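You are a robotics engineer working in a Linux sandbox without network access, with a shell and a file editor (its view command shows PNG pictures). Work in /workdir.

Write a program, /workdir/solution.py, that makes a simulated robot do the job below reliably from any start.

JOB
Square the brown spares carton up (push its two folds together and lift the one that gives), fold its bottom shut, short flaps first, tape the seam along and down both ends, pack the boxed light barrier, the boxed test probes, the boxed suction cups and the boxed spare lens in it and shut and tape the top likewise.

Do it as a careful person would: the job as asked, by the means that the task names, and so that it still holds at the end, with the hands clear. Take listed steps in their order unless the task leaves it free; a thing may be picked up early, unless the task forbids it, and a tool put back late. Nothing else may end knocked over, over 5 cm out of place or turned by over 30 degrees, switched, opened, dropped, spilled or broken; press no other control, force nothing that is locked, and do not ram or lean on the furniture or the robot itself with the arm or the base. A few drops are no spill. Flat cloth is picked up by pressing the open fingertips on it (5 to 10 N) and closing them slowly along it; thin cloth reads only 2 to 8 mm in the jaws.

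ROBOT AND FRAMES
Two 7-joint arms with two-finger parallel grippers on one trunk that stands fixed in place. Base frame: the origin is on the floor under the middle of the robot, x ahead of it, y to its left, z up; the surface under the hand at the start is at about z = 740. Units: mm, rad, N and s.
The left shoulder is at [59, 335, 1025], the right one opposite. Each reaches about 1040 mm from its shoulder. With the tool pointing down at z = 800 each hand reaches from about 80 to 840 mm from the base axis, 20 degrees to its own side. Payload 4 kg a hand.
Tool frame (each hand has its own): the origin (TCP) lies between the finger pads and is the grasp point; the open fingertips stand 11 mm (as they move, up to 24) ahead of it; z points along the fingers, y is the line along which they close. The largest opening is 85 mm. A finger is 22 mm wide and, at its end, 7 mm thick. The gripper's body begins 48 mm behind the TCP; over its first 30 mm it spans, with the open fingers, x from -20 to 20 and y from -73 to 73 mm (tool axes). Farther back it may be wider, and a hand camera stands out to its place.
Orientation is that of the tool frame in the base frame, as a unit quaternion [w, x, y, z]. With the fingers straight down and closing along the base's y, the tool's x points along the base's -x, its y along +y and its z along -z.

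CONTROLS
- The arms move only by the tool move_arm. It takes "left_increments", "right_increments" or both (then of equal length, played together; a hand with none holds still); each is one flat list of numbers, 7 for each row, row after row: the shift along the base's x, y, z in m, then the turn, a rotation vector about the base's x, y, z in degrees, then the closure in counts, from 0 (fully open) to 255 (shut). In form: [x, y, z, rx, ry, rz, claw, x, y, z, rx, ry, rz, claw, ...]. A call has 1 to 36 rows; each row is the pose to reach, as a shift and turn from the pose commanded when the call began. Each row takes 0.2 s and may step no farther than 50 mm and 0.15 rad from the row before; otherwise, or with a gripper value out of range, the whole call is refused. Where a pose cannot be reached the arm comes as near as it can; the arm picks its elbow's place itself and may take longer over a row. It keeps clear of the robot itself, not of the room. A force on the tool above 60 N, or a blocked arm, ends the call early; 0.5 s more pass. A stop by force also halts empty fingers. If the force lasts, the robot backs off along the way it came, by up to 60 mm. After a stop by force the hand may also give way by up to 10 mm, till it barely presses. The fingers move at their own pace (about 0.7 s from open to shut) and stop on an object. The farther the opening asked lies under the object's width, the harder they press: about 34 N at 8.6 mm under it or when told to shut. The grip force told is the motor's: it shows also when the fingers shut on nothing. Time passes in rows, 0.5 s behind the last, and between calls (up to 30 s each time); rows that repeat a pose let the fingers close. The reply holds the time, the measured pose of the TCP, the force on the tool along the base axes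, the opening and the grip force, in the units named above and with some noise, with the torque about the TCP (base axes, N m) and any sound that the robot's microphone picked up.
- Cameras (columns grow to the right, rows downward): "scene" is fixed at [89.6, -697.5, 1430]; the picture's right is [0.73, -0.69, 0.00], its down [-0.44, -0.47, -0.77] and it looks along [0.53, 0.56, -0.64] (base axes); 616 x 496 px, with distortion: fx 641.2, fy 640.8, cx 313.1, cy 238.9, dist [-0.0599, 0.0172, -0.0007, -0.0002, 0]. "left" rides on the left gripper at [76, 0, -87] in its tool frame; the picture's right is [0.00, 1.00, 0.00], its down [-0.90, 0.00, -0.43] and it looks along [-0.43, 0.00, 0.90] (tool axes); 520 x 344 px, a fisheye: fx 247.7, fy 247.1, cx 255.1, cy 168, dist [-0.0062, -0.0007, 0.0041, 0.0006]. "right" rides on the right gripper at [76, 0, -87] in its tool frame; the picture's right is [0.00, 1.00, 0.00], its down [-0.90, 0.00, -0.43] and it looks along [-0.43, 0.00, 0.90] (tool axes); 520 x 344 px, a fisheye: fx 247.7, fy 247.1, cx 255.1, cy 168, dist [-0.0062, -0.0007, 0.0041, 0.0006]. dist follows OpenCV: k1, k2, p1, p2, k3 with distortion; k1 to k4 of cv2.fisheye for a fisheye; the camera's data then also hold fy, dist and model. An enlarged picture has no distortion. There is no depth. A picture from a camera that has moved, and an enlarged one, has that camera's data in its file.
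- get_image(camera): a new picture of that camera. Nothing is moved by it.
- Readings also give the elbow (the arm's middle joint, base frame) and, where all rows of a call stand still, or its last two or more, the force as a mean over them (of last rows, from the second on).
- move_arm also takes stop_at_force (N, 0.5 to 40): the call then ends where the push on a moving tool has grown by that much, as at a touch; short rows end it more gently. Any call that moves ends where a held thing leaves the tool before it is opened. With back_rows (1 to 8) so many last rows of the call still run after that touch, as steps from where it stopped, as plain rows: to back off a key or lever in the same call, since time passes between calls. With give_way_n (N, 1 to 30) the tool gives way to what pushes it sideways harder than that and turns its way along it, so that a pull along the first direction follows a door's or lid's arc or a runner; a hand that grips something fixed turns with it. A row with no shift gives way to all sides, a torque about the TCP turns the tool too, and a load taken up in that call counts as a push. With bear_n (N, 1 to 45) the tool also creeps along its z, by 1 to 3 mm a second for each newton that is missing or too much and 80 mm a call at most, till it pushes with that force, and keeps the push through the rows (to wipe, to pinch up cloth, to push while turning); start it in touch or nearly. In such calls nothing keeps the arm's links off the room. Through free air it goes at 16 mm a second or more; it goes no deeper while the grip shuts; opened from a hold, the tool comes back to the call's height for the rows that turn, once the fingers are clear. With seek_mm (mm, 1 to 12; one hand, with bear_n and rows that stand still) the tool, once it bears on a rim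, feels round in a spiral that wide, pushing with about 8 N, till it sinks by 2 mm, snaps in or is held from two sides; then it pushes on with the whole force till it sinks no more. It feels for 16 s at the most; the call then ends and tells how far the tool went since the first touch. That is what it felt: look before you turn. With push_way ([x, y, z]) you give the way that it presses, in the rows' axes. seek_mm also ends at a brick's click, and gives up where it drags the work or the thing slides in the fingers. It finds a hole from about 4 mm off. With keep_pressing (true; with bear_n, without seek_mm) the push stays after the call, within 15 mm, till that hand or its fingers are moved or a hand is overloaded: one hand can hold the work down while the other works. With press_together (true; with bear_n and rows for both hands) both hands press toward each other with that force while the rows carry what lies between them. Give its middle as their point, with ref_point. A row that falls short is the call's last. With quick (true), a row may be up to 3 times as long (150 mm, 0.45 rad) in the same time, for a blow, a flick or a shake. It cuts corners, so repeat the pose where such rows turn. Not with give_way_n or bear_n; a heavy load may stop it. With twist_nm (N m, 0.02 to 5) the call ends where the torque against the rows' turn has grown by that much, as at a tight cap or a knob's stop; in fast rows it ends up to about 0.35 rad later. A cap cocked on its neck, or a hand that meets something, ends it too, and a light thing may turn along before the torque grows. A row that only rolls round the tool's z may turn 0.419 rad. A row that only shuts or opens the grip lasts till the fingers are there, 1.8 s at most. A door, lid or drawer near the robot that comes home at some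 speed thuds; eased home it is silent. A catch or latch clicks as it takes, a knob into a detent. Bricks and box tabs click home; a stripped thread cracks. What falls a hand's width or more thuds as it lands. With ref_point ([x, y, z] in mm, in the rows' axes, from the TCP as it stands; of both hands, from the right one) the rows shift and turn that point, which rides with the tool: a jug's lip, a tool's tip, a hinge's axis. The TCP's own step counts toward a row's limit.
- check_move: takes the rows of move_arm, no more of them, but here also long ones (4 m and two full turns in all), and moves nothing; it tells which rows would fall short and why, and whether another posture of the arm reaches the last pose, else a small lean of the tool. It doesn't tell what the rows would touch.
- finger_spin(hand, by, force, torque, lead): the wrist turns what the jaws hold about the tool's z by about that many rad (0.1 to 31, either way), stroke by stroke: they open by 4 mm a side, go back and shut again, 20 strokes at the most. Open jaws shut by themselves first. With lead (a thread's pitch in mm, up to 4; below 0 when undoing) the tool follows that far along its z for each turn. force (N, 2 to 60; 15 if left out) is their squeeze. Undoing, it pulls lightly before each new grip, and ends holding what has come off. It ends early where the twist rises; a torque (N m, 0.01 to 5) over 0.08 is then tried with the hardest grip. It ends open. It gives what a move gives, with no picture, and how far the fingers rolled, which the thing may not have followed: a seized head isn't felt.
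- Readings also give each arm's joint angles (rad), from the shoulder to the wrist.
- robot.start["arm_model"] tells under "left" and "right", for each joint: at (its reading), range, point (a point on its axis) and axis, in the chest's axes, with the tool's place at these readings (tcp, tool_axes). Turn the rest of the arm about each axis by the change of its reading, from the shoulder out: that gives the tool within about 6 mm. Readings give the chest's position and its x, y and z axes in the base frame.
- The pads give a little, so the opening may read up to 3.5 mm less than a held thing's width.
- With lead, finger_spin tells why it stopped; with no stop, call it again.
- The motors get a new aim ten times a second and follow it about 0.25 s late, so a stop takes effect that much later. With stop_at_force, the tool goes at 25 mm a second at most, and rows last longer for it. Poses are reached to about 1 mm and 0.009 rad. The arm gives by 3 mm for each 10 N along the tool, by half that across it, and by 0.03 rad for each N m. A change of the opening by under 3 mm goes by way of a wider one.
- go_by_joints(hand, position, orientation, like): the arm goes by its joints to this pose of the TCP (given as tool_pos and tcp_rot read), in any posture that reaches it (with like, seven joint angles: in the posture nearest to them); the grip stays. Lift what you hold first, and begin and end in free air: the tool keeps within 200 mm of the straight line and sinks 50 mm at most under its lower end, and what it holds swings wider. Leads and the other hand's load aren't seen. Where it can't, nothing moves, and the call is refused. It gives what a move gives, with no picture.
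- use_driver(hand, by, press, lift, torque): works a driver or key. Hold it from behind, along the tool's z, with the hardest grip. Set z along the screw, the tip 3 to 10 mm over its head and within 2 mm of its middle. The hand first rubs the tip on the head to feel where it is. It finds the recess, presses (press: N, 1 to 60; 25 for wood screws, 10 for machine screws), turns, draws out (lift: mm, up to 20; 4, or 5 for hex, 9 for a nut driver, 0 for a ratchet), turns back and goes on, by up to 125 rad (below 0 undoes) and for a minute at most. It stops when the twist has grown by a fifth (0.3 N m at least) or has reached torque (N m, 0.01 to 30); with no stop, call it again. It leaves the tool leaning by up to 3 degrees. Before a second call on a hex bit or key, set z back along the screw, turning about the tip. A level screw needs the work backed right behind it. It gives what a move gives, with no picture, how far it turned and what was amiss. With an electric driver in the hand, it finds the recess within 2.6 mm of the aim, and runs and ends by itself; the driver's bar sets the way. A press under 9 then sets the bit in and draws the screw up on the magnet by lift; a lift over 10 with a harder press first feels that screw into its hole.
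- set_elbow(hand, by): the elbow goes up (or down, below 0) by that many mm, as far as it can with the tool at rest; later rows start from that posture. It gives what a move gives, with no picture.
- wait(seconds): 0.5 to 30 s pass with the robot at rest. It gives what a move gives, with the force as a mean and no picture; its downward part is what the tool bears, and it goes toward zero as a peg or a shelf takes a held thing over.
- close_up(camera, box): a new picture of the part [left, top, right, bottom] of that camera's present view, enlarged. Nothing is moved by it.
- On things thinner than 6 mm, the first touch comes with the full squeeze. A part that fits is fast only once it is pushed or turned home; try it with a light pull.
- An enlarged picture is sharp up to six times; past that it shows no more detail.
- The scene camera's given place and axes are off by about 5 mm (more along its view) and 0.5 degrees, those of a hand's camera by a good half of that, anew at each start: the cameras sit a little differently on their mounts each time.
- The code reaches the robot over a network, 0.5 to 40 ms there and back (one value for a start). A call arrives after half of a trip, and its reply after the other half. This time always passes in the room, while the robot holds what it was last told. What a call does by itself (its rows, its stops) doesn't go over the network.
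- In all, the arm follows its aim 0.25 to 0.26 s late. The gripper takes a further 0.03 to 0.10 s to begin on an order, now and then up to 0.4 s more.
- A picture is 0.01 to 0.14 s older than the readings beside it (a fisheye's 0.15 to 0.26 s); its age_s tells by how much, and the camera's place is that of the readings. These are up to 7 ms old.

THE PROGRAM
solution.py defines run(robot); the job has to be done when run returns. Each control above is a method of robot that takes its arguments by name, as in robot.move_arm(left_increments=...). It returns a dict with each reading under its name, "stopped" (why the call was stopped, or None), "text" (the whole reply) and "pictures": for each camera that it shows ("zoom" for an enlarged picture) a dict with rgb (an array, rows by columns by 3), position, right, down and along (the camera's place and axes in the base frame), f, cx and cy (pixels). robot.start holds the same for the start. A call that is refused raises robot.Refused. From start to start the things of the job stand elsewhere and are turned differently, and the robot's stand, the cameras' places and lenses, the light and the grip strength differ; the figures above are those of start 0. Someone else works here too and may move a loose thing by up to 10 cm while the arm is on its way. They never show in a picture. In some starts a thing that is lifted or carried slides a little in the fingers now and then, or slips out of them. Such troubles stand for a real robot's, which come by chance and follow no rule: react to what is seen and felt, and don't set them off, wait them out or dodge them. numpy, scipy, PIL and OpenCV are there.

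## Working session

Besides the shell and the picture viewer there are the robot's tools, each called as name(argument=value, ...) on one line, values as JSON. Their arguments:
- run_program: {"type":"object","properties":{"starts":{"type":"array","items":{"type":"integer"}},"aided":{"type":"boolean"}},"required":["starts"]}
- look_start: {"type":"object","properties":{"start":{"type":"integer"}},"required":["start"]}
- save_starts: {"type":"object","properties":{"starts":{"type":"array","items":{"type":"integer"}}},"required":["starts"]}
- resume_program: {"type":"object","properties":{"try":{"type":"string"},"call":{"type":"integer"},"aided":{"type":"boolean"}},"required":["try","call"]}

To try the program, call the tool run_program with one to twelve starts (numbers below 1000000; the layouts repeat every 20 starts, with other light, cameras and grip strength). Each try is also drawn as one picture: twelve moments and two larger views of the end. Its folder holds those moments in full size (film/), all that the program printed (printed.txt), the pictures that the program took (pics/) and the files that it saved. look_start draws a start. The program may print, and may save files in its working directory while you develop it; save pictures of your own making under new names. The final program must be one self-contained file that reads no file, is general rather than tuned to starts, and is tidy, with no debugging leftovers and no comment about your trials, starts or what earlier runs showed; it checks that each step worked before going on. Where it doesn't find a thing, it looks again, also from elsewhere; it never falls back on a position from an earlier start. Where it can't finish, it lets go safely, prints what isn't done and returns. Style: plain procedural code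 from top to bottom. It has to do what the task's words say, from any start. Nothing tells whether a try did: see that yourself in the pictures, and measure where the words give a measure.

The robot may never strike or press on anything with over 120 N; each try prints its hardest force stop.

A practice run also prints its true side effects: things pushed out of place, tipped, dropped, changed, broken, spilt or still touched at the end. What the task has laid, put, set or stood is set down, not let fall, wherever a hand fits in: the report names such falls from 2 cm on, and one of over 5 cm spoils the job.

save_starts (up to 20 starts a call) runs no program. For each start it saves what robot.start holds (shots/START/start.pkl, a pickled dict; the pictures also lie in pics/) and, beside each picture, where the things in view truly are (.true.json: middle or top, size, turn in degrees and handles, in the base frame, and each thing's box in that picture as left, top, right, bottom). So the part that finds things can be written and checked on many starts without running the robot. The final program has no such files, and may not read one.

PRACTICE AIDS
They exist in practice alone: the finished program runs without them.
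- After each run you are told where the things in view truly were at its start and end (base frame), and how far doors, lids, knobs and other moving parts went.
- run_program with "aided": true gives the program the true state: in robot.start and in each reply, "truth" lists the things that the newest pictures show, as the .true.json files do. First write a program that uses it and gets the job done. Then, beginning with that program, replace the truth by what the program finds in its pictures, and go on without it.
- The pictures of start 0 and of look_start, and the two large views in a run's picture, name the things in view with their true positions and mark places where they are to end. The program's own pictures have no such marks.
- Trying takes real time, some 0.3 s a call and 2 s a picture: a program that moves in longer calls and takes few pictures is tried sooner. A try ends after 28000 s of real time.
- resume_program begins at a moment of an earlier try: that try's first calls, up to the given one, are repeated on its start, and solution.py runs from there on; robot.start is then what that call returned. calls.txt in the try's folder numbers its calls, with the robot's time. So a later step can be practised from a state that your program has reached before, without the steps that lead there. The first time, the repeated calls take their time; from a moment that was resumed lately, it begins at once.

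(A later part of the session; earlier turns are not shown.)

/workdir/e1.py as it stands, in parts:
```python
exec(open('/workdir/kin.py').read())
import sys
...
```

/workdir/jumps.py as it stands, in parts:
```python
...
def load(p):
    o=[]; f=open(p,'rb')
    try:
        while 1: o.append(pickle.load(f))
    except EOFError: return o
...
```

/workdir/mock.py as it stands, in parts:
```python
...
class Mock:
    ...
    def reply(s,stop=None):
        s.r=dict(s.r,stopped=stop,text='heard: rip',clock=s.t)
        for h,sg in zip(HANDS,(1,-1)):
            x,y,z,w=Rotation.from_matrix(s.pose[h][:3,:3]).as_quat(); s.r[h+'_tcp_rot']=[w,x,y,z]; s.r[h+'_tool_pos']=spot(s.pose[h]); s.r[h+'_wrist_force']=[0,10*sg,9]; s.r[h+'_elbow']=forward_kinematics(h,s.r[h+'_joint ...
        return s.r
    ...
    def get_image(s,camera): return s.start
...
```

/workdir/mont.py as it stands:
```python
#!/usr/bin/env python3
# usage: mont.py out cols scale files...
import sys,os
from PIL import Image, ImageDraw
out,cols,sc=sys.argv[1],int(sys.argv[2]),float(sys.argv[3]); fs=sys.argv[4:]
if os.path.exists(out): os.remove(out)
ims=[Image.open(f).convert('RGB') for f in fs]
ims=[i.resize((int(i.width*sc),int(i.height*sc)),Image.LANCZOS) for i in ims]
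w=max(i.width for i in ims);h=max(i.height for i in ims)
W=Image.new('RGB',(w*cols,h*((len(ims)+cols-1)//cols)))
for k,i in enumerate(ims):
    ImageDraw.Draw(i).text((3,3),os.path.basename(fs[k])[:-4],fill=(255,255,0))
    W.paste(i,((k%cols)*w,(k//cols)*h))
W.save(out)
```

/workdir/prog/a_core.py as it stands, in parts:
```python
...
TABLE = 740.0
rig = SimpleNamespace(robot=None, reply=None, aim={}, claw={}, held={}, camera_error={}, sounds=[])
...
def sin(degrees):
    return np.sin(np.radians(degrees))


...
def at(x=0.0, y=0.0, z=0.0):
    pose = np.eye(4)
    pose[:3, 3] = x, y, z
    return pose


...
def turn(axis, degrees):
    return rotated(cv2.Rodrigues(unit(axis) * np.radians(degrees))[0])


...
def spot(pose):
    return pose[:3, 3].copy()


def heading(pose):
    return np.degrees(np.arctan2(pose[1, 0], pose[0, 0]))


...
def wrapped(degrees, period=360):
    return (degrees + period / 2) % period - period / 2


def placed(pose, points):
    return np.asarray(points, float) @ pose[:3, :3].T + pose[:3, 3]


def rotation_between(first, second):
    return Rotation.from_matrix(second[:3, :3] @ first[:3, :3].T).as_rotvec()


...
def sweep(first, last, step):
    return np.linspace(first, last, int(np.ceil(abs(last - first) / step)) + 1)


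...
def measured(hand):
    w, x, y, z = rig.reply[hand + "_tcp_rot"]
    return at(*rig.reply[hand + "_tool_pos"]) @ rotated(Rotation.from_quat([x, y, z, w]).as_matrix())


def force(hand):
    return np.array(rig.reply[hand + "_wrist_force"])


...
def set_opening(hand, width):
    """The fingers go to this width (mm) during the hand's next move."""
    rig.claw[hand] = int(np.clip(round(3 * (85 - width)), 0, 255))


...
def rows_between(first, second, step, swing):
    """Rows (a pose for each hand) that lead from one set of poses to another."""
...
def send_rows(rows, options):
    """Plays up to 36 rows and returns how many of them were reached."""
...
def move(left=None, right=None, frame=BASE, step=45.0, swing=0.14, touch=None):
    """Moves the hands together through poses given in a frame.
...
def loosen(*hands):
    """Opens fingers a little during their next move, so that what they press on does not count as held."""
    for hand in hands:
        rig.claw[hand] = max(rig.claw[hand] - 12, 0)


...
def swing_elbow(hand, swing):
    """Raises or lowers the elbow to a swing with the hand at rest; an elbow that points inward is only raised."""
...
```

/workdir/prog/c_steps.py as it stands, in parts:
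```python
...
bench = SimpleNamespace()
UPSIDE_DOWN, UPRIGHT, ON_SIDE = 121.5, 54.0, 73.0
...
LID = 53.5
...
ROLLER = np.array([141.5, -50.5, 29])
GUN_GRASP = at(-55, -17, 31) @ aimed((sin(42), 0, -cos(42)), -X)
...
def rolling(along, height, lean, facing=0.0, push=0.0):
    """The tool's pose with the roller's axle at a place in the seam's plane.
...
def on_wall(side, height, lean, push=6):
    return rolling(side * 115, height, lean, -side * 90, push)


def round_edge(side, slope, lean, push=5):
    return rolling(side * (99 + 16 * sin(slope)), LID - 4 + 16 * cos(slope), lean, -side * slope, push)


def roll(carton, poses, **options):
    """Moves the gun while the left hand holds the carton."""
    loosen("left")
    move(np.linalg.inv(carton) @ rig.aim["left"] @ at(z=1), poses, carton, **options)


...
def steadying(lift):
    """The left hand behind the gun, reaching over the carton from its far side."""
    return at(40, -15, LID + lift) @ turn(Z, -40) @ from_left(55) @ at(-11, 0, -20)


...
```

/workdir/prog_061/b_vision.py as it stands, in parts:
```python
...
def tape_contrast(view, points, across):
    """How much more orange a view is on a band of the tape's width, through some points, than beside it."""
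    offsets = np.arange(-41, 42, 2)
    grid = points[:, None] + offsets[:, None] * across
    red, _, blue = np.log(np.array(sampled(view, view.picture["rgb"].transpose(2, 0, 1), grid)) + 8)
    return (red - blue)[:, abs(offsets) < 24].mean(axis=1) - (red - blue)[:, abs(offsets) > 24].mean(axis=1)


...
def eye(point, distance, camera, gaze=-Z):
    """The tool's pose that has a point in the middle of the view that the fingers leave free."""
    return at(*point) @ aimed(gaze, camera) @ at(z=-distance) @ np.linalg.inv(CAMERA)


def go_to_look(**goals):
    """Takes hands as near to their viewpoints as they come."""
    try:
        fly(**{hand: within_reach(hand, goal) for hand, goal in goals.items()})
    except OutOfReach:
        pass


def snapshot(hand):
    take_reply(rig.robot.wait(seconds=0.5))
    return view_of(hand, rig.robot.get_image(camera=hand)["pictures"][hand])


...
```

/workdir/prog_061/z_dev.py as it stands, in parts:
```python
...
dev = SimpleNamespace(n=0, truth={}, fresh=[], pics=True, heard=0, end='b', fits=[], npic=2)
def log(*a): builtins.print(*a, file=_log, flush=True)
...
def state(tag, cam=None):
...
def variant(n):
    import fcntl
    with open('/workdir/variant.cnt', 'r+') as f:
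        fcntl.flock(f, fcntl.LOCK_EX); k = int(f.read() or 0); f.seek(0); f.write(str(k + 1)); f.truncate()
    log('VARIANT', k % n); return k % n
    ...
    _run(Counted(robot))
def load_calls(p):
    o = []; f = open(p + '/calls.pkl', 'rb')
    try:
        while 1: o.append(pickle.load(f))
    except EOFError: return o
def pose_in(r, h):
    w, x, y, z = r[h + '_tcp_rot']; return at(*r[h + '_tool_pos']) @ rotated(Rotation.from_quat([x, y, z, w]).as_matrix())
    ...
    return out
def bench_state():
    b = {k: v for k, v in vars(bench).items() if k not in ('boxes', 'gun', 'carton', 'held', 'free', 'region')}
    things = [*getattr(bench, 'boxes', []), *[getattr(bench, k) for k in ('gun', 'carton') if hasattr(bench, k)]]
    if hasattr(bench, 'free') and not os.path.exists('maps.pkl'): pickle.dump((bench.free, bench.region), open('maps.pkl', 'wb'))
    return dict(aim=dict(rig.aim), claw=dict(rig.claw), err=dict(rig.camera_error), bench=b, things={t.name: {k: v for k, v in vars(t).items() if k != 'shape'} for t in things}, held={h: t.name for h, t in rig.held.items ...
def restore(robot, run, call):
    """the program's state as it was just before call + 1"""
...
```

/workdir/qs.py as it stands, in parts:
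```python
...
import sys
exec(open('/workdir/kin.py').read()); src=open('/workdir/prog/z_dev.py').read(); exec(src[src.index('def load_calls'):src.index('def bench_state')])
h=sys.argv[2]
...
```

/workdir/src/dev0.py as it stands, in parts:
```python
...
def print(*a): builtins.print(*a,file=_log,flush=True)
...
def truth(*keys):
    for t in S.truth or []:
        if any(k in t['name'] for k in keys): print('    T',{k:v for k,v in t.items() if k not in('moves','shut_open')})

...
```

View /workdir/v/a.png

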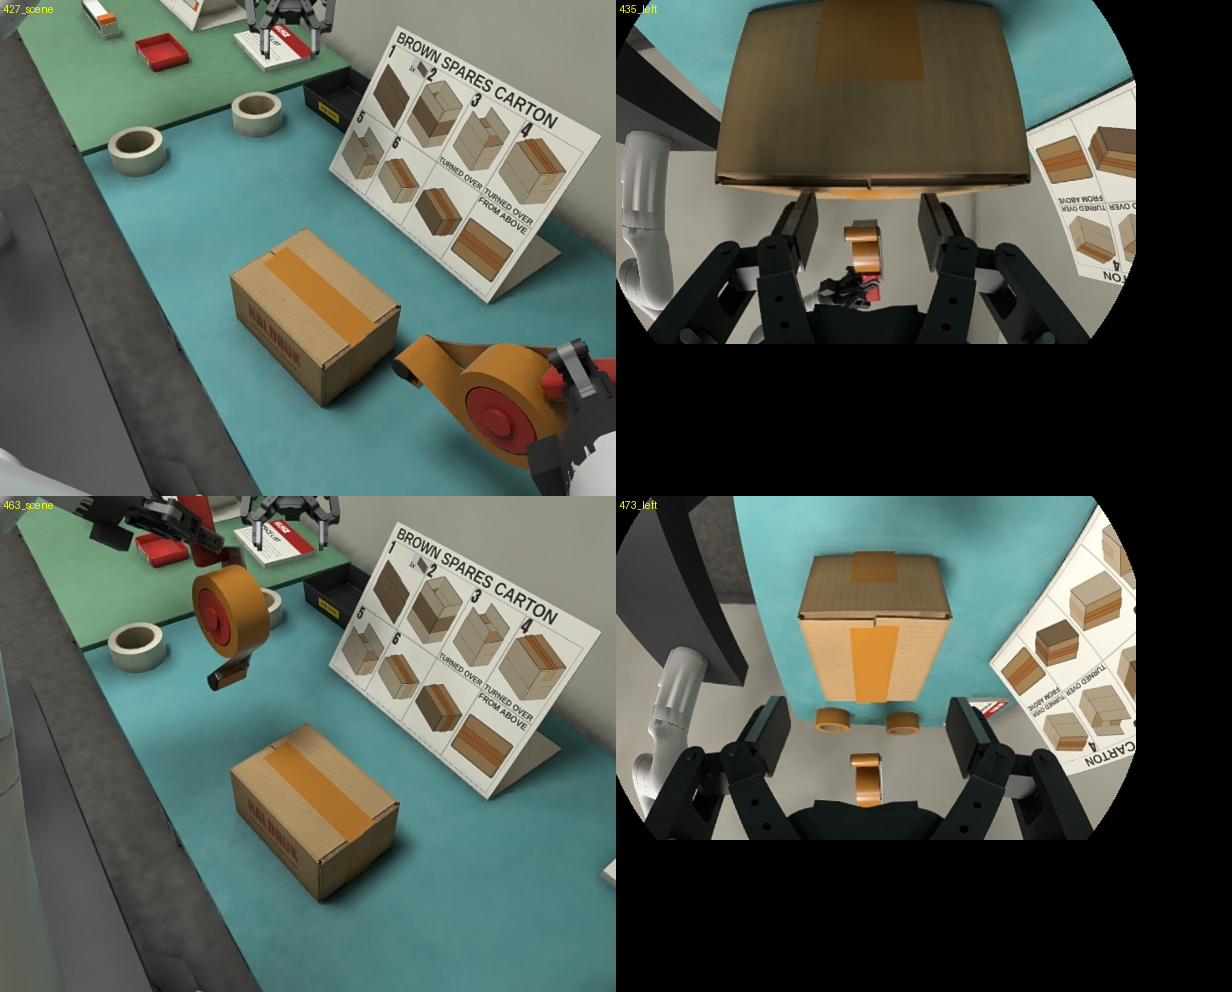

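```bash
cd /workdir; cat > prog/x1.py <<'E'
def roller_now(carton):
    G = measured('right') @ np.linalg.inv(bench.gun.grasp)
    return placed(np.linalg.inv(carton) @ G, ROLLER)
def bear(hand, poses, frame, way, wanted, step):
    rows, last = [], rig.aim
    for pose in poses:
        rows += rows_between(last, {hand: frame @ pose}, step, 0.14); last = rows[-1]
    _, stop = send_rows(rows, {"bear_n": wanted, "push_way": way.tolist()})
    log('   text', [l for l in rig.reply['text'].splitlines() if not any(k in l for k in ('joint', 'elbow', 'rot', 'chest', 'left_', 'moment'))])
    shift = at(*way * ((spot(measured(hand)) - spot(rig.aim[hand])) @ way + 0.2 * wanted))
    if not stop: rig.aim[hand] = shift @ rig.aim[hand]
    log('   shift', spot(shift), 'is', roller_now(C0), 'F', force('left'), force('right'))
    return shift
def run(robot):
    global C0
    restore(robot, '062_start113', 370)
    carton = C0 = bench.carton.pose @ at(z=UPRIGHT)
    path = [at(y=8 * sin(slope) ** 2) @ round_edge(1, slope, -30 - slope / 4, 8 - slope / 30) for slope in sweep(0, 90, 10)]
    carton, path = carton @ at(y=8), [at(y=-8) @ pose for pose in path]
    roll(carton, path + [on_wall(1, 40, -53)] * 3, step=5)
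    state('edge')
    carton = bear('right', [on_wall(1, 40, -53)] * 5 + [on_wall(1, 20, -53)], carton, -carton[:3, 1], 7, 4) @ carton
    move(right=[on_wall(1, 20, -53)] * 3, frame=carton); log('   is', roller_now(C0), 'F', force('left'), force('right'), spot(measured('right')) - spot(rig.aim['right']))
    carton = bear('right', [on_wall(1, -10, -53)] * 2, carton, -carton[:3, 1], 7, 4) @ carton
    state('down')
    roll(carton, [rolling(150, -5, -50), rolling(175, 50, -25), rolling(175, 140, -20)], step=[9, 20, 20])
    state('torn'); log(spot(measured('right')) - spot(rig.aim['right']), np.degrees(rotation_between(rig.aim['right'], measured('right'))))
    loosen("left")
    move([steadying(25), at(110, 245) @ steadying(200)], frame=carton, step=[8, 45])
    for pose in (rolling(0, 135, 10), rolling(-190, 130, 40)):
        swing_elbow("right", 42)
        move(right=pose, frame=carton)
    set_opening('left', 85)
    go_to_look(left=C0 @ eye((0, 103, 30), 240, Y, (0, -1, -1)))
    log('   tape', (tape_contrast(snapshot('left'), placed(C0, [(0, 103, LID - depth) for depth in range(5, 90, 5)]), C0[:3, 0]) * 100).round().astype(int))
E
./mk.sh a_core.py b_vision.py c_steps.py z_dev.py x1.py
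```

```text
(no output)
```

resume_program(try="062_start113", call=370, aided=true)

```text
start 113: the program ran to its end; ended at 909 s after 14 calls; force stops 0; side effects: sp gun is still touched; picture: runs/067_start113/film.png
truly, at the start (base frame, mm): brown spares carton middle [437.0, -36.0, 742.0], turned -99.0 degrees; boxed light barrier middle [398.0, 217.0, 756.0], turned -121.0 degrees; brown spares carton inside top [393.0, -29.0, 813.0], turned -99.0 degrees; boxed test probes middle [505.0, 209.0, 753.0], turned 63.0 degrees; boxed suction cups middle [536.0, 292.0, 757.0], turned -175.0 degrees; boxed spare lens middle [603.0, 203.0, 760.0], turned -148.0 degrees; cream tape roll middle [650.0, 400.0, 764.0], turned -90.0 degrees; brown spares carton left wall middle [442.0, -7.0, 748.0], turned to 2.0 degrees (shut 90.0, open 0.0); cream tape roll middle [380.0, 410.0, 764.0], turned -90.0 degrees; brown spares carton left top flap middle [523.0, -19.0, 748.0], turned to 0.0 degrees (shut 90.0, open 0.0); brown spares carton front top flap middle [522.0, -50.0, 742.0], turned to 0.0 degrees (shut 90.0, open 0.0); brown spares carton back wall middle [416.0, -175.0, 751.0], turned to 178.0 degrees (shut 90.0, open 0.0); brown spares carton back top flap middle [501.0, -188.0, 751.0], turned to 0.0 degrees (shut 90.0, open 0.0); brown spares carton left bottom flap middle [360.0, 6.0, 748.0], turned to 0.0 degrees (shut 90.0, open 0.0); brown spares carton front bottom flap middle [352.0, -23.0, 742.0], turned to 0.0 degrees (shut 90.0, open 0.0); brown spares carton right wall middle [411.0, -204.0, 744.0], turned to 2.0 degrees (shut 90.0, open 0.0)
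truly, at the end (base frame, mm): brown spares carton middle [532.0, -136.0, 792.0], turned -81.0 degrees; red tape gun middle [503.0, -467.0, 998.0], turned 106.0 degrees; brown spares carton left top flap middle [451.0, -84.0, 839.0], turned to 90.0 degrees (shut 90.0, open 0.0); brown spares carton left wall middle [445.0, -49.0, 792.0], turned to 88.4 degrees (shut 90.0, open 0.0); brown spares carton front top flap middle [496.0, -142.0, 843.0], turned to 90.3 degrees (shut 90.0, open 0.0); brown spares carton back top flap middle [426.0, -157.0, 843.0], turned to 90.1 degrees (shut 90.0, open 0.0); brown spares carton back wall middle [390.0, -163.0, 792.0], turned to 91.6 degrees (shut 90.0, open 0.0); brown spares carton right top flap middle [471.0, -215.0, 839.0], turned to 90.0 degrees (shut 90.0, open 0.0); brown spares carton right wall middle [477.0, -250.0, 792.0], turned to 88.4 degrees (shut 90.0, open 0.0); brown tape roll middle [410.0, -610.0, 764.0], turned -90.0 degrees; brown tape roll middle [630.0, -610.0, 764.0], turned -90.0 degrees; leaflet middle [803.0, -29.0, 873.0], turned -86.0 degrees; cream tape roll middle [380.0, 410.0, 764.0], turned -90.0 degrees
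truly, parts that move: brown spares carton left wall turns from 90 (shut) to 0 (open) degrees: 2 at the start, 2 to 88.5 on the way, 88.4 at the end; brown spares carton left top flap turns from 90 (shut) to 0 (open) degrees: 0 at the start, 0 to 90 on the way, 90 at the end; brown spares carton front top flap turns from 90 (shut) to 0 (open) degrees: 0 at the start, 0 to 90.3 on the way, 90.3 at the end; brown spares carton back wall turns from 90 (shut) to 0 (open) degrees: 178 at the start, 91.5 to 178 on the way, 91.6 at the end; brown spares carton back top flap turns from 90 (shut) to 0 (open) degrees: 0 at the start, 0 to 90.3 on the way, 90.1 at the end; brown spares carton left bottom flap turns from 90 (shut) to 0 (open) degrees: 0 at the start, 0 to 0 on the way, 0 at the end; brown spares carton front bottom flap turns from 90 (shut) to 0 (open) degrees: 0 at the start, 0 to 0 on the way, 0 at the end; brown spares carton right wall turns from 90 (shut) to 0 (open) degrees: 2 at the start, 2 to 88.5 on the way, 88.4 at the end
```

```bash
cd /workdir; for d in $(ls -d runs/* | tail -1); do grep -vE "^   q" $d/log.txt | sed -E 's/ +/ /g' | cut -c1-600; done
```

```text
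edge t880 #371 F [-0.8 -4.7 21.9] [-0.2 -0.3 -3.7] w 61 22 
 text ['clock: 882.6', 'right_tool_pos: [420.6, 98.2, 963.1]', 'right_wrist_force: [-0.7, 5.8, -3.9]', 'right_grip_width: 22.4', 'right_gripper_force: 23.8']
 shift [ 1.3 -8.5 -0. ] is [ -0.6 115.5 20.1] F [-0.7 -4.6 22.4] [-0.7 5.8 -3.9]
 is [ -0.6 115.8 19.2] F [-1. -5.1 22.2] [-0.9 5. -4.2] [-0.5 1.6 0.6]
 text ['clock: 886.1', 'right_tool_pos: [420.6, 95.0, 932.2]', 'right_wrist_force: [-0.1, 4.9, -3.7]', 'right_grip_width: 22.6', 'right_gripper_force: 23.3']
 shift [ 0.5 -3.1 -0. ] is [ -0.9 112.8 -11.2] F [-0.2 -5.4 23. ] [-0.1 4.9 -3.7]
down t886 #374 F [-0.2 -5.4 23. ] [-0.1 4.9 -3.7] w 61 23 
torn t891 #375 F [ 2.3 -8.3 22.8] [-0.2 0. -4.6] w 65 22 {'snap': 1}
[ 0.3 -1.5 0.6] [-0.1 0.1 -0.1]
 tape [ 0 0 0 0 0 -1 0 0 4 46 49 46 45 44 42 41 39]
```

```bash
cd /workdir; echo 0 > variant.cnt; python3 - <<'E'
s=open('/workdir/prog/x1.py').read()
s=s[:s.index('def run(robot)')].replace("    log('   text'","    #")+'''
def truly():
    rig.robot.get_image(camera='scene')
    g = dev.truth['red tape gun']; c = dev.truth['brown spares carton']
    C = at(*c['centre'][:2], TABLE + UPRIGHT) @ turn(Z, c['yaw'] + 90) @ at(-71.5)
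    G = measured('right') @ np.linalg.inv(bench.gun.grasp)
    log('   truly carton', spot(C) - spot(C0), heading(C) - heading(C0), 'gun', g['yaw'], g['tilt'], 'believed %.1f %.1f' % (heading(G), np.degrees(np.arccos(G[2, 2]))), placed(np.linalg.inv(G), g['centre']), 'roller', roller_now(C))
def run(robot):
    global C0
    restore(robot, '062_start113', 370)
    v = variant(2)
    carton = C0 = bench.carton.pose @ at(z=UPRIGHT)
    truly()
    path = [at(y=8 * sin(slope) ** 2) @ round_edge(1, slope, -30 - slope / 4, 8 - slope / 30) for slope in sweep(0, 90, 10)]
    carton, path = carton @ at(y=8), [at(y=-8) @ pose for pose in path]
    if v == 0:
        move(right=path + [on_wall(1, 40, -53)] * 3, frame=carton, step=5)
    else:
        for part in (path[:1], path[1:3], path[3:5], path[5:] + [on_wall(1, 40, -53)] * 3):
            roll(carton, part, step=5); state('part'); truly()
            rig.robot.close_up(camera='scene', box=[200, 150, 400, 310])
    state('edge')
    carton = bear('right', [on_wall(1, 40, -53)] * 5 + [on_wall(1, 20, -53)], carton, -carton[:3, 1], 7, 4) @ carton
    state('down'); truly()
    rig.robot.close_up(camera='scene', box=[200, 150, 400, 310])
'''
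open('/workdir/prog/x1.py','w').write(s)
E
./mk.sh a_core.py b_vision.py c_steps.py z_dev.py x1.py
```

```text
(no output)
```

resume_program(try="062_start113", call=370, aided=true)

```text
start 113: the program ran to its end; ended at 882 s after 5 calls; force stops 0; side effects: sp carton front top is still touched; sp gun is still touched; picture: runs/068_start113/film.png
truly, at the start (base frame, mm): brown spares carton middle [437.0, -36.0, 742.0], turned -99.0 degrees; boxed light barrier middle [398.0, 217.0, 756.0], turned -121.0 degrees; brown spares carton inside top [393.0, -29.0, 813.0], turned -99.0 degrees; boxed test probes middle [505.0, 209.0, 753.0], turned 63.0 degrees; boxed suction cups middle [536.0, 292.0, 757.0], turned -175.0 degrees; boxed spare lens middle [603.0, 203.0, 760.0], turned -148.0 degrees; cream tape roll middle [650.0, 400.0, 764.0], turned -90.0 degrees; brown spares carton left wall middle [442.0, -7.0, 748.0], turned to 2.0 degrees (shut 90.0, open 0.0); cream tape roll middle [380.0, 410.0, 764.0], turned -90.0 degrees; brown spares carton left top flap middle [523.0, -19.0, 748.0], turned to 0.0 degrees (shut 90.0, open 0.0); brown spares carton front top flap middle [522.0, -50.0, 742.0], turned to 0.0 degrees (shut 90.0, open 0.0); brown spares carton back wall middle [416.0, -175.0, 751.0], turned to 178.0 degrees (shut 90.0, open 0.0); brown spares carton back top flap middle [501.0, -188.0, 751.0], turned to 0.0 degrees (shut 90.0, open 0.0); brown spares carton left bottom flap middle [360.0, 6.0, 748.0], turned to 0.0 degrees (shut 90.0, open 0.0); brown spares carton front bottom flap middle [352.0, -23.0, 742.0], turned to 0.0 degrees (shut 90.0, open 0.0); brown spares carton right wall middle [411.0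, -204.0, 744.0], turned to 2.0 degrees (shut 90.0, open 0.0)
truly, at the end (base frame, mm): brown spares carton middle [530.0, -133.0, 792.0], turned -82.0 degrees; brown spares carton front top flap middle [495.0, -138.0, 843.0], turned to 90.3 degrees (shut 90.0, open 0.0); brown spares carton right top flap middle [469.0, -210.0, 839.0], turned to 90.0 degrees (shut 90.0, open 0.0); brown spares carton back top flap middle [424.0, -152.0, 843.0], turned to 90.2 degrees (shut 90.0, open 0.0); red tape gun middle [427.0, 45.0, 941.0], turned -87.0 degrees; brown spares carton left top flap middle [451.0, -79.0, 839.0], turned to 90.0 degrees (shut 90.0, open 0.0); brown spares carton right wall middle [474.0, -246.0, 792.0], turned to 88.5 degrees (shut 90.0, open 0.0); brown spares carton back wall middle [389.0, -157.0, 792.0], turned to 91.5 degrees (shut 90.0, open 0.0); brown spares carton left wall middle [445.0, -44.0, 792.0], turned to 88.5 degrees (shut 90.0, open 0.0); leaflet middle [803.0, -29.0, 873.0], turned -86.0 degrees; cream tape roll middle [380.0, 410.0, 764.0], turned -90.0 degrees; cream tape roll middle [650.0, 400.0, 764.0], turned -90.0 degrees
truly, parts that move: brown spares carton left wall turns from 90 (shut) to 0 (open) degrees: 2 at the start, 2 to 88.5 on the way, 88.5 at the end; brown spares carton left top flap turns from 90 (shut) to 0 (open) degrees: 0 at the start, 0 to 90 on the way, 90 at the end; brown spares carton front top flap turns from 90 (shut) to 0 (open) degrees: 0 at the start, 0 to 90.3 on the way, 90.3 at the end; brown spares carton back wall turns from 90 (shut) to 0 (open) degrees: 178 at the start, 91.5 to 178 on the way, 91.5 at the end; brown spares carton back top flap turns from 90 (shut) to 0 (open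) degrees: 0 at the start, 0 to 90.3 on the way, 90.2 at the end; brown spares carton left bottom flap turns from 90 (shut) to 0 (open) degrees: 0 at the start, 0 to 0 on the way, 0 at the end; brown spares carton front bottom flap turns from 90 (shut) to 0 (open) degrees: 0 at the start, 0 to 0 on the way, 0 at the end; brown spares carton right wall turns from 90 (shut) to 0 (open) degrees: 2 at the start, 2 to 88.5 on the way, 88.5 at the end
```

resume_program(try="062_start113", call=370, aided=true)

```text
start 113: the program ran to its end; ended at 888 s after 16 calls; force stops 0; side effects: sp carton front top is still touched; sp gun is still touched; picture: runs/069_start113/film.png
truly, at the start (base frame, mm): brown spares carton middle [437.0, -36.0, 742.0], turned -99.0 degrees; boxed light barrier middle [398.0, 217.0, 756.0], turned -121.0 degrees; brown spares carton inside top [393.0, -29.0, 813.0], turned -99.0 degrees; boxed test probes middle [505.0, 209.0, 753.0], turned 63.0 degrees; boxed suction cups middle [536.0, 292.0, 757.0], turned -175.0 degrees; boxed spare lens middle [603.0, 203.0, 760.0], turned -148.0 degrees; cream tape roll middle [650.0, 400.0, 764.0], turned -90.0 degrees; brown spares carton left wall middle [442.0, -7.0, 748.0], turned to 2.0 degrees (shut 90.0, open 0.0); cream tape roll middle [380.0, 410.0, 764.0], turned -90.0 degrees; brown spares carton left top flap middle [523.0, -19.0, 748.0], turned to 0.0 degrees (shut 90.0, open 0.0); brown spares carton front top flap middle [522.0, -50.0, 742.0], turned to 0.0 degrees (shut 90.0, open 0.0); brown spares carton back wall middle [416.0, -175.0, 751.0], turned to 178.0 degrees (shut 90.0, open 0.0); brown spares carton back top flap middle [501.0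, -188.0, 751.0], turned to 0.0 degrees (shut 90.0, open 0.0); brown spares carton left bottom flap middle [360.0, 6.0, 748.0], turned to 0.0 degrees (shut 90.0, open 0.0); brown spares carton front bottom flap middle [352.0, -23.0, 742.0], turned to 0.0 degrees (shut 90.0, open 0.0); brown spares carton right wall middle [411.0, -204.0, 744.0], turned to 2.0 degrees (shut 90.0, open 0.0)
truly, at the end (base frame, mm): brown spares carton middle [530.0, -133.0, 792.0], turned -82.0 degrees; brown spares carton front top flap middle [495.0, -138.0, 843.0], turned to 90.3 degrees (shut 90.0, open 0.0); brown spares carton right top flap middle [469.0, -210.0, 839.0], turned to 90.0 degrees (shut 90.0, open 0.0); brown spares carton back top flap middle [424.0, -152.0, 843.0], turned to 90.2 degrees (shut 90.0, open 0.0); red tape gun middle [426.0, 44.0, 939.0], turned -88.0 degrees; brown spares carton left top flap middle [451.0, -79.0, 839.0], turned to 90.0 degrees (shut 90.0, open 0.0); brown spares carton right wall middle [475.0, -246.0, 792.0], turned to 88.5 degrees (shut 90.0, open 0.0); brown spares carton back wall middle [389.0, -157.0, 792.0], turned to 91.5 degrees (shut 90.0, open 0.0); brown spares carton left wall middle [445.0, -44.0, 792.0], turned to 88.5 degrees (shut 90.0, open 0.0); leaflet middle [803.0, -29.0, 873.0], turned -86.0 degrees; cream tape roll middle [380.0, 410.0, 764.0], turned -90.0 degrees; cream tape roll middle [650.0, 400.0, 764.0], turned -90.0 degrees
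truly, parts that move: brown spares carton left wall turns from 90 (shut) to 0 (open) degrees: 2 at the start, 2 to 88.5 on the way, 88.5 at the end; brown spares carton left top flap turns from 90 (shut) to 0 (open) degrees: 0 at the start, 0 to 90 on the way, 90 at the end; brown spares carton front top flap turns from 90 (shut) to 0 (open) degrees: 0 at the start, 0 to 90.3 on the way, 90.3 at the end; brown spares carton back wall turns from 90 (shut) to 0 (open) degrees: 178 at the start, 91.5 to 178 on the way, 91.5 at the end; brown spares carton back top flap turns from 90 (shut) to 0 (open) degrees: 0 at the start, 0 to 90.3 on the way, 90.2 at the end; brown spares carton left bottom flap turns from 90 (shut) to 0 (open) degrees: 0 at the start, 0 to 0 on the way, 0 at the end; brown spares carton front bottom flap turns from 90 (shut) to 0 (open) degrees: 0 at the start, 0 to 0 on the way, 0 at the end; brown spares carton right wall turns from 90 (shut) to 0 (open) degrees: 2 at the start, 2 to 88.5 on the way, 88.5 at the end
```

```bash
cd /workdir; for d in $(ls -d runs/* | tail -2); do grep -vE "^   q" $d/log.txt | sed -E 's/ +/ /g' | cut -c1-200; done; ./mont.py v/a.png 3 0.8 $(ls $d/pics/*zoom*.png | tail -5)
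```

```text
VARIANT 0
 truly carton [-0. 3.8 0. ] -0.4326880299367648 gun -90.0 87 believed -82.4 89.6 [ 1.5 0.6 31.8] roller [-2.7 78.6 63.2]
edge t879 #372 F [-0.1 -6.4 21.8] [-0.8 1.3 -3.8] w 58 22 
 shift [ 1.1 -7.6 -0. ] is [ -0.4 115.7 21.1] F [-0.2 -6.5 20.6] [-0.5 4.6 -3.3]
down t882 #373 F [-0.2 -6.5 20.6] [-0.5 4.6 -3.3] w 58 22 
 truly carton [-0. 3.8 0. ] -0.4326880299367648 gun -87.0 87 believed -81.6 89.8 [ 1.6 -0.8 32.7] roller [ -1.7 111.9 21.1]
VARIANT 1
 truly carton [-0. 3.8 0. ] -0.4326880299367648 gun -90.0 87 believed -82.4 89.6 [ 1.5 0.6 31.8] roller [-2.7 78.6 63.2]
part t874 #372 F [-0.3 -5.1 21.6] [-0.2 -1.1 2.2] w 61 22 
 truly carton [-0. 3.8 0. ] -0.4326880299367648 gun -89.0 87 believed -81.9 89.9 [ 1.4 0.8 31.9] roller [-2.4 96.2 63.2]
part t877 #375 F [-1.6 -1.4 24.3] [-0.7 0.3 -3.6] w 65 22 
 truly carton [-0. 3.8 0. ] -0.4326880299367648 gun -90.0 86 believed -81.6 89.9 [ 1.2 0.1 32.6] roller [ -1.8 105.5 59.4]
part t880 #378 F [-1.5 -3.3 24.4] [-0.1 -0.5 -4.1] w 70 22 
 truly carton [-0. 3.8 0. ] -0.4326880299367648 gun -89.0 86 believed -81.3 90.1 [ 1.3 -0.1 32.6] roller [ -0.7 108.2 59. ]
part t885 #381 F [-0.2 -4. 24.2] [ 0.8 0.7 -4.7] w 74 22 
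 truly carton [-0. 3.8 0. ] -0.4326880299367648 gun -88.0 87 believed -81.7 90.0 [ 0.9 -0. 32.4] roller [ -2.1 114.9 42. ]
edge t885 #383 F [-0.2 -4. 24.2] [ 0.8 0.7 -4.7] w 74 22 
 shift [ 1.3 -8.6 -0. ] is [ -1. 115.5 19.2] F [-0.6 -3.7 24. ] [-1.7 6.1 -3.1]
down t888 #384 F [-0.6 -3.7 24. ] [-1.7 6.1 -3.1] w 74 22 
 truly carton [-0. 3.8 0. ] -0.4326880299367648 gun -88.0 87 believed -81.6 89.9 [ 1.9 -1.2 33.1] roller [ -2.3 111.8 19.2]
```

View /workdir/v/a.png

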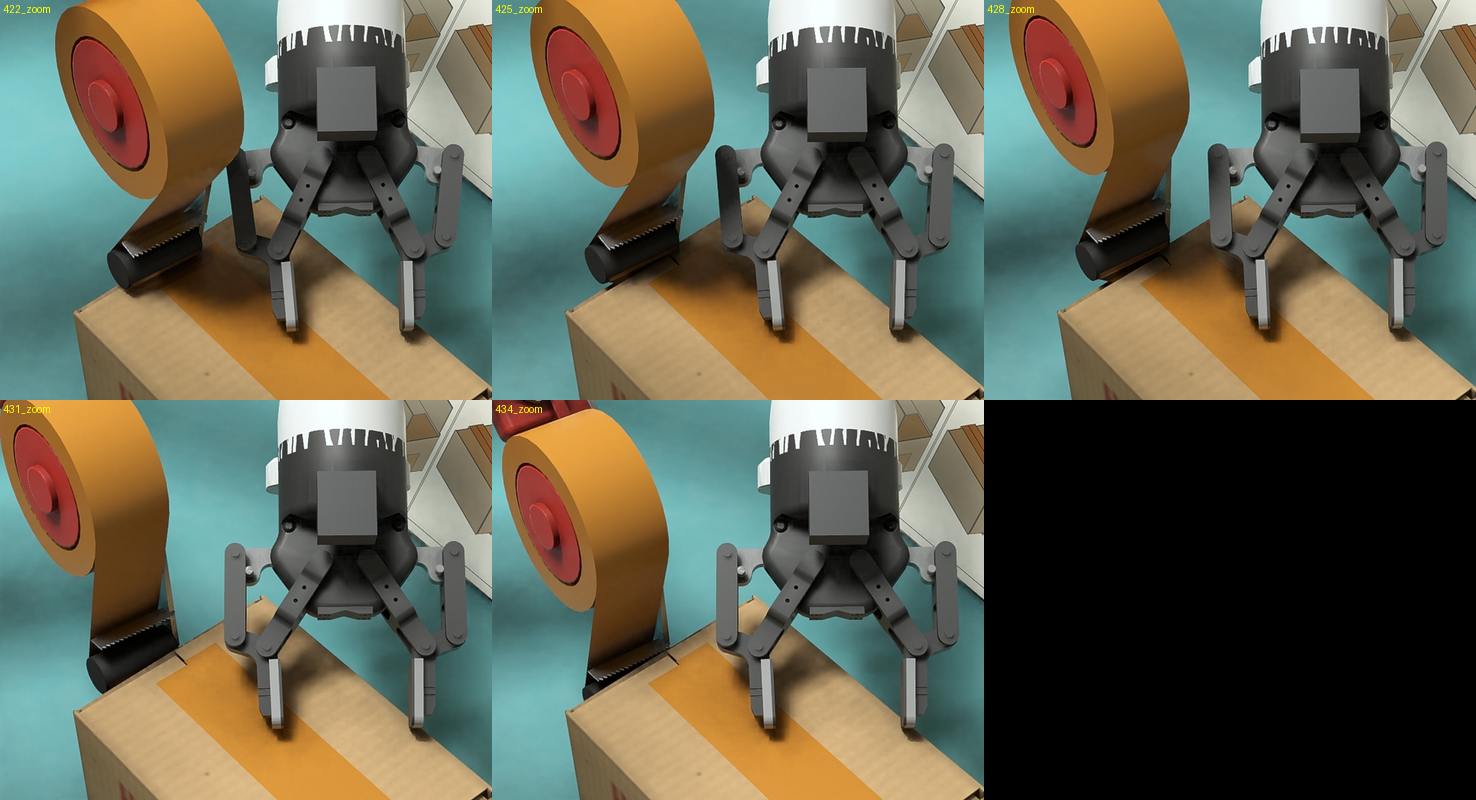

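```bash
cd /workdir; cat > g1.py <<'E'
import sys,re,glob
exec(open('/workdir/kin.py').read()); src=open('/workdir/prog/z_dev.py').read(); exec(src[src.index('def load_calls'):src.index('def bench_state')])
def tip(r,g):
    T=pose_in(r,'right'); best=None
    def err(a):
        G=T@np.linalg.inv(GUN_GRASP@turn(Y,a))
        return ((np.degrees(np.arccos(G[2,2]))-g['tilt'])/.5)**2+(wrapped(heading(G)-g['yaw'])*np.hypot(*G[:2,0])/.7)**2+((placed(np.linalg.inv(G),g['centre'])[2]-29)/.7)**2
    return min(np.arange(-15,15,.1),key=err)
for d in sorted(sum([glob.glob('runs/'+a+'*') for a in sys.argv[1:]],[])):
    out=[]
    for n,k,kw,r,*s in load_calls(d):
        g=[t for t in r.get('truth') or [] if t['name']=='red tape gun']
        if k=='get_image' and g and s and g[0]['centre'][2]>850 and r.get('right_tool_pos'):
            b=s[0]['things']['tape gun']['grasp']; b=np.degrees(rotation_between(b,GUN_GRASP))[1]
            out.append('%s%d %.1f'%(kw['camera'][0],n,-tip(r,g[0]))+('(b%.1f)'%b if kw['camera']=='scene' else ''))
    print(d[5:],' | '.join(out))
E
python3 g1.py 059 061 062 066 069 2>&1 | cut -c1-200; python3 - <<'E'
import pickle
f=open('/workdir/runs/069_start113/calls.pkl','rb'); c=pickle.load(f); print(c[1],list(c[3].keys()))
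E
```

```text
059_start17 
059_start19 
059_start41 
059_start48 
059_start54 
059_start9 
061_start100 
061_start102 
061_start103 
061_start104 
061_start105 
061_start106 
061_start107 
061_start110 
061_start111 
061_start112 
062_start108 
062_start113 
062_start115 
062_start116 
062_start118 
062_start127 
066_start113 
069_start113 
get_image ['stopped', 'text', 'taken', 'truth']
```

```bash
cd /workdir; python3 - <<'E'
s=open('g1.py').read()
s=s.replace("        g=[t for","        if 'right_tool_pos' in r: last=r\n        g=[t for").replace(" and r.get('right_tool_pos')"," and 'grasp' in s[0]['things']['tape gun']").replace("tip(r,g[0])","tip(last,g[0])").replace("    out=[]\n","    out=[]; last=None\n").replace("if k=='get_image' and g","if last and k=='get_image' and g")
open('g1.py','w').write(s)
E
python3 g1.py 059 061 062 066 069 2>&1 | cut -c1-200
```

```text
059_start17 r160 1.7 | l165 2.4 | s191 -0.9(b1.0) | r379 2.3 | l384 2.8 | s411 -1.0(b1.0)
059_start19 r162 -0.1 | l167 -0.1 | s193 -3.6(b-1.5) | r394 -0.2 | l399 -0.1 | s428 -3.5(b-1.5)
059_start41 r157 -0.3 | l162 0.3 | s191 -3.2(b-0.5) | r372 -0.1 | l377 -0.1 | s406 -4.3(b-0.5)
059_start48 r175 2.7 | l180 2.8 | s207 0.6(b3.0) | r388 3.2 | l393 3.3 | s416 0.7(b3.0)
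059_start54 r142 2.8 | l147 3.4 | s173 0.2(b2.5) | r382 3.1 | l387 3.5 | l394 3.6 | s424 1.3(b3.5)
059_start9 r189 2.8 | l194 3.3 | s223 -0.7(b1.5)
061_start100 l165 4.6 | l172 4.3 | s202 1.5(b3.5) | l387 3.3 | l393 3.0 | s402 2.8(b2.0) | l439 3.1 | l447 2.7 | s476 1.5(b2.0)
061_start102 l141 0.4 | s168 -2.7(b0.0) | l353 1.2 | s379 -0.9(b0.5) | s382 -0.9(b0.5)
061_start103 l155 1.0 | l162 1.3 | s192 -1.3(b1.0) | l377 1.1 | l383 1.2 | s415 -1.3(b1.0)
061_start104 l151 3.9 | s176 0.9(b3.0) | l361 3.9 | s393 1.1(b3.0)
061_start105 l150 0.2 | l158 0.7 | s184 -0.1(b1.0) | l369 2.2 | s395 -1.1(b2.0)
061_start106 l200 0.9 | s231 -2.1(b0.0) | l417 0.6 | s445 -4.8(b0.0) | s448 -4.4(b0.0)
061_start107 l155 4.9 | l162 4.4 | s192 2.5(b3.5) | l378 3.7 | s398 1.8(b2.5) | s400 1.8(b2.5)
061_start110 l151 -0.1 | l158 0.0 | s173 -2.1(b-0.5)
061_start111 l153 0.2 | l159 0.5 | s185 -2.5(b-0.5) | l370 0.2 | s397 -5.3(b-1.0) | s400 -4.9(b-1.0)
061_start112 l165 4.9 | l171 4.6 | s200 1.6(b3.5) | l385 0.1 | s412 -3.3(b-0.5) | s415 -3.6(b-0.5)
062_start108 l181 0.4 | l190 0.2 | l200 0.9 | s232 0.3(b0.5) | l415 0.5 | s447 -2.7(b0.0)
062_start113 l147 4.1 | s173 -0.1(b2.0) | l357 5.1 | s389 -1.4(b3.0) | l442 3.3 | l450 3.1 | l458 3.4 | l467 3.0 | s476 3.3(b1.5) | l513 3.7 | l521 3.9 | l529 3.7 | l538 3.8 | s548 3.9(b2.0) | l585 4.
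062_start115 l163 -0.1 | l171 -0.1 | s201 -0.2(b0.0)
062_start116 l134 0.2 | l142 0.4 | s172 -0.9(b0.5) | l356 -0.1 | s384 -1.8(b0.5)
062_start118 l184 0.2 | s212 -3.0(b0.0) | l395 0.6 | s427 -2.9(b0.0)
062_start127 l153 0.1 | s181 -1.8(b-0.5) | l364 0.0 | s394 -2.2(b-0.5)
066_start113 s379 -0.6(b3.0) | l387 -0.6 | s414 -4.0(b-1.0) | l424 -3.4
069_start113 s373 -0.3(b3.0) | s376 -1.4(b3.0) | s379 -1.7(b3.0) | s382 -1.5(b3.0) | s385 -1.6(b3.0)
```

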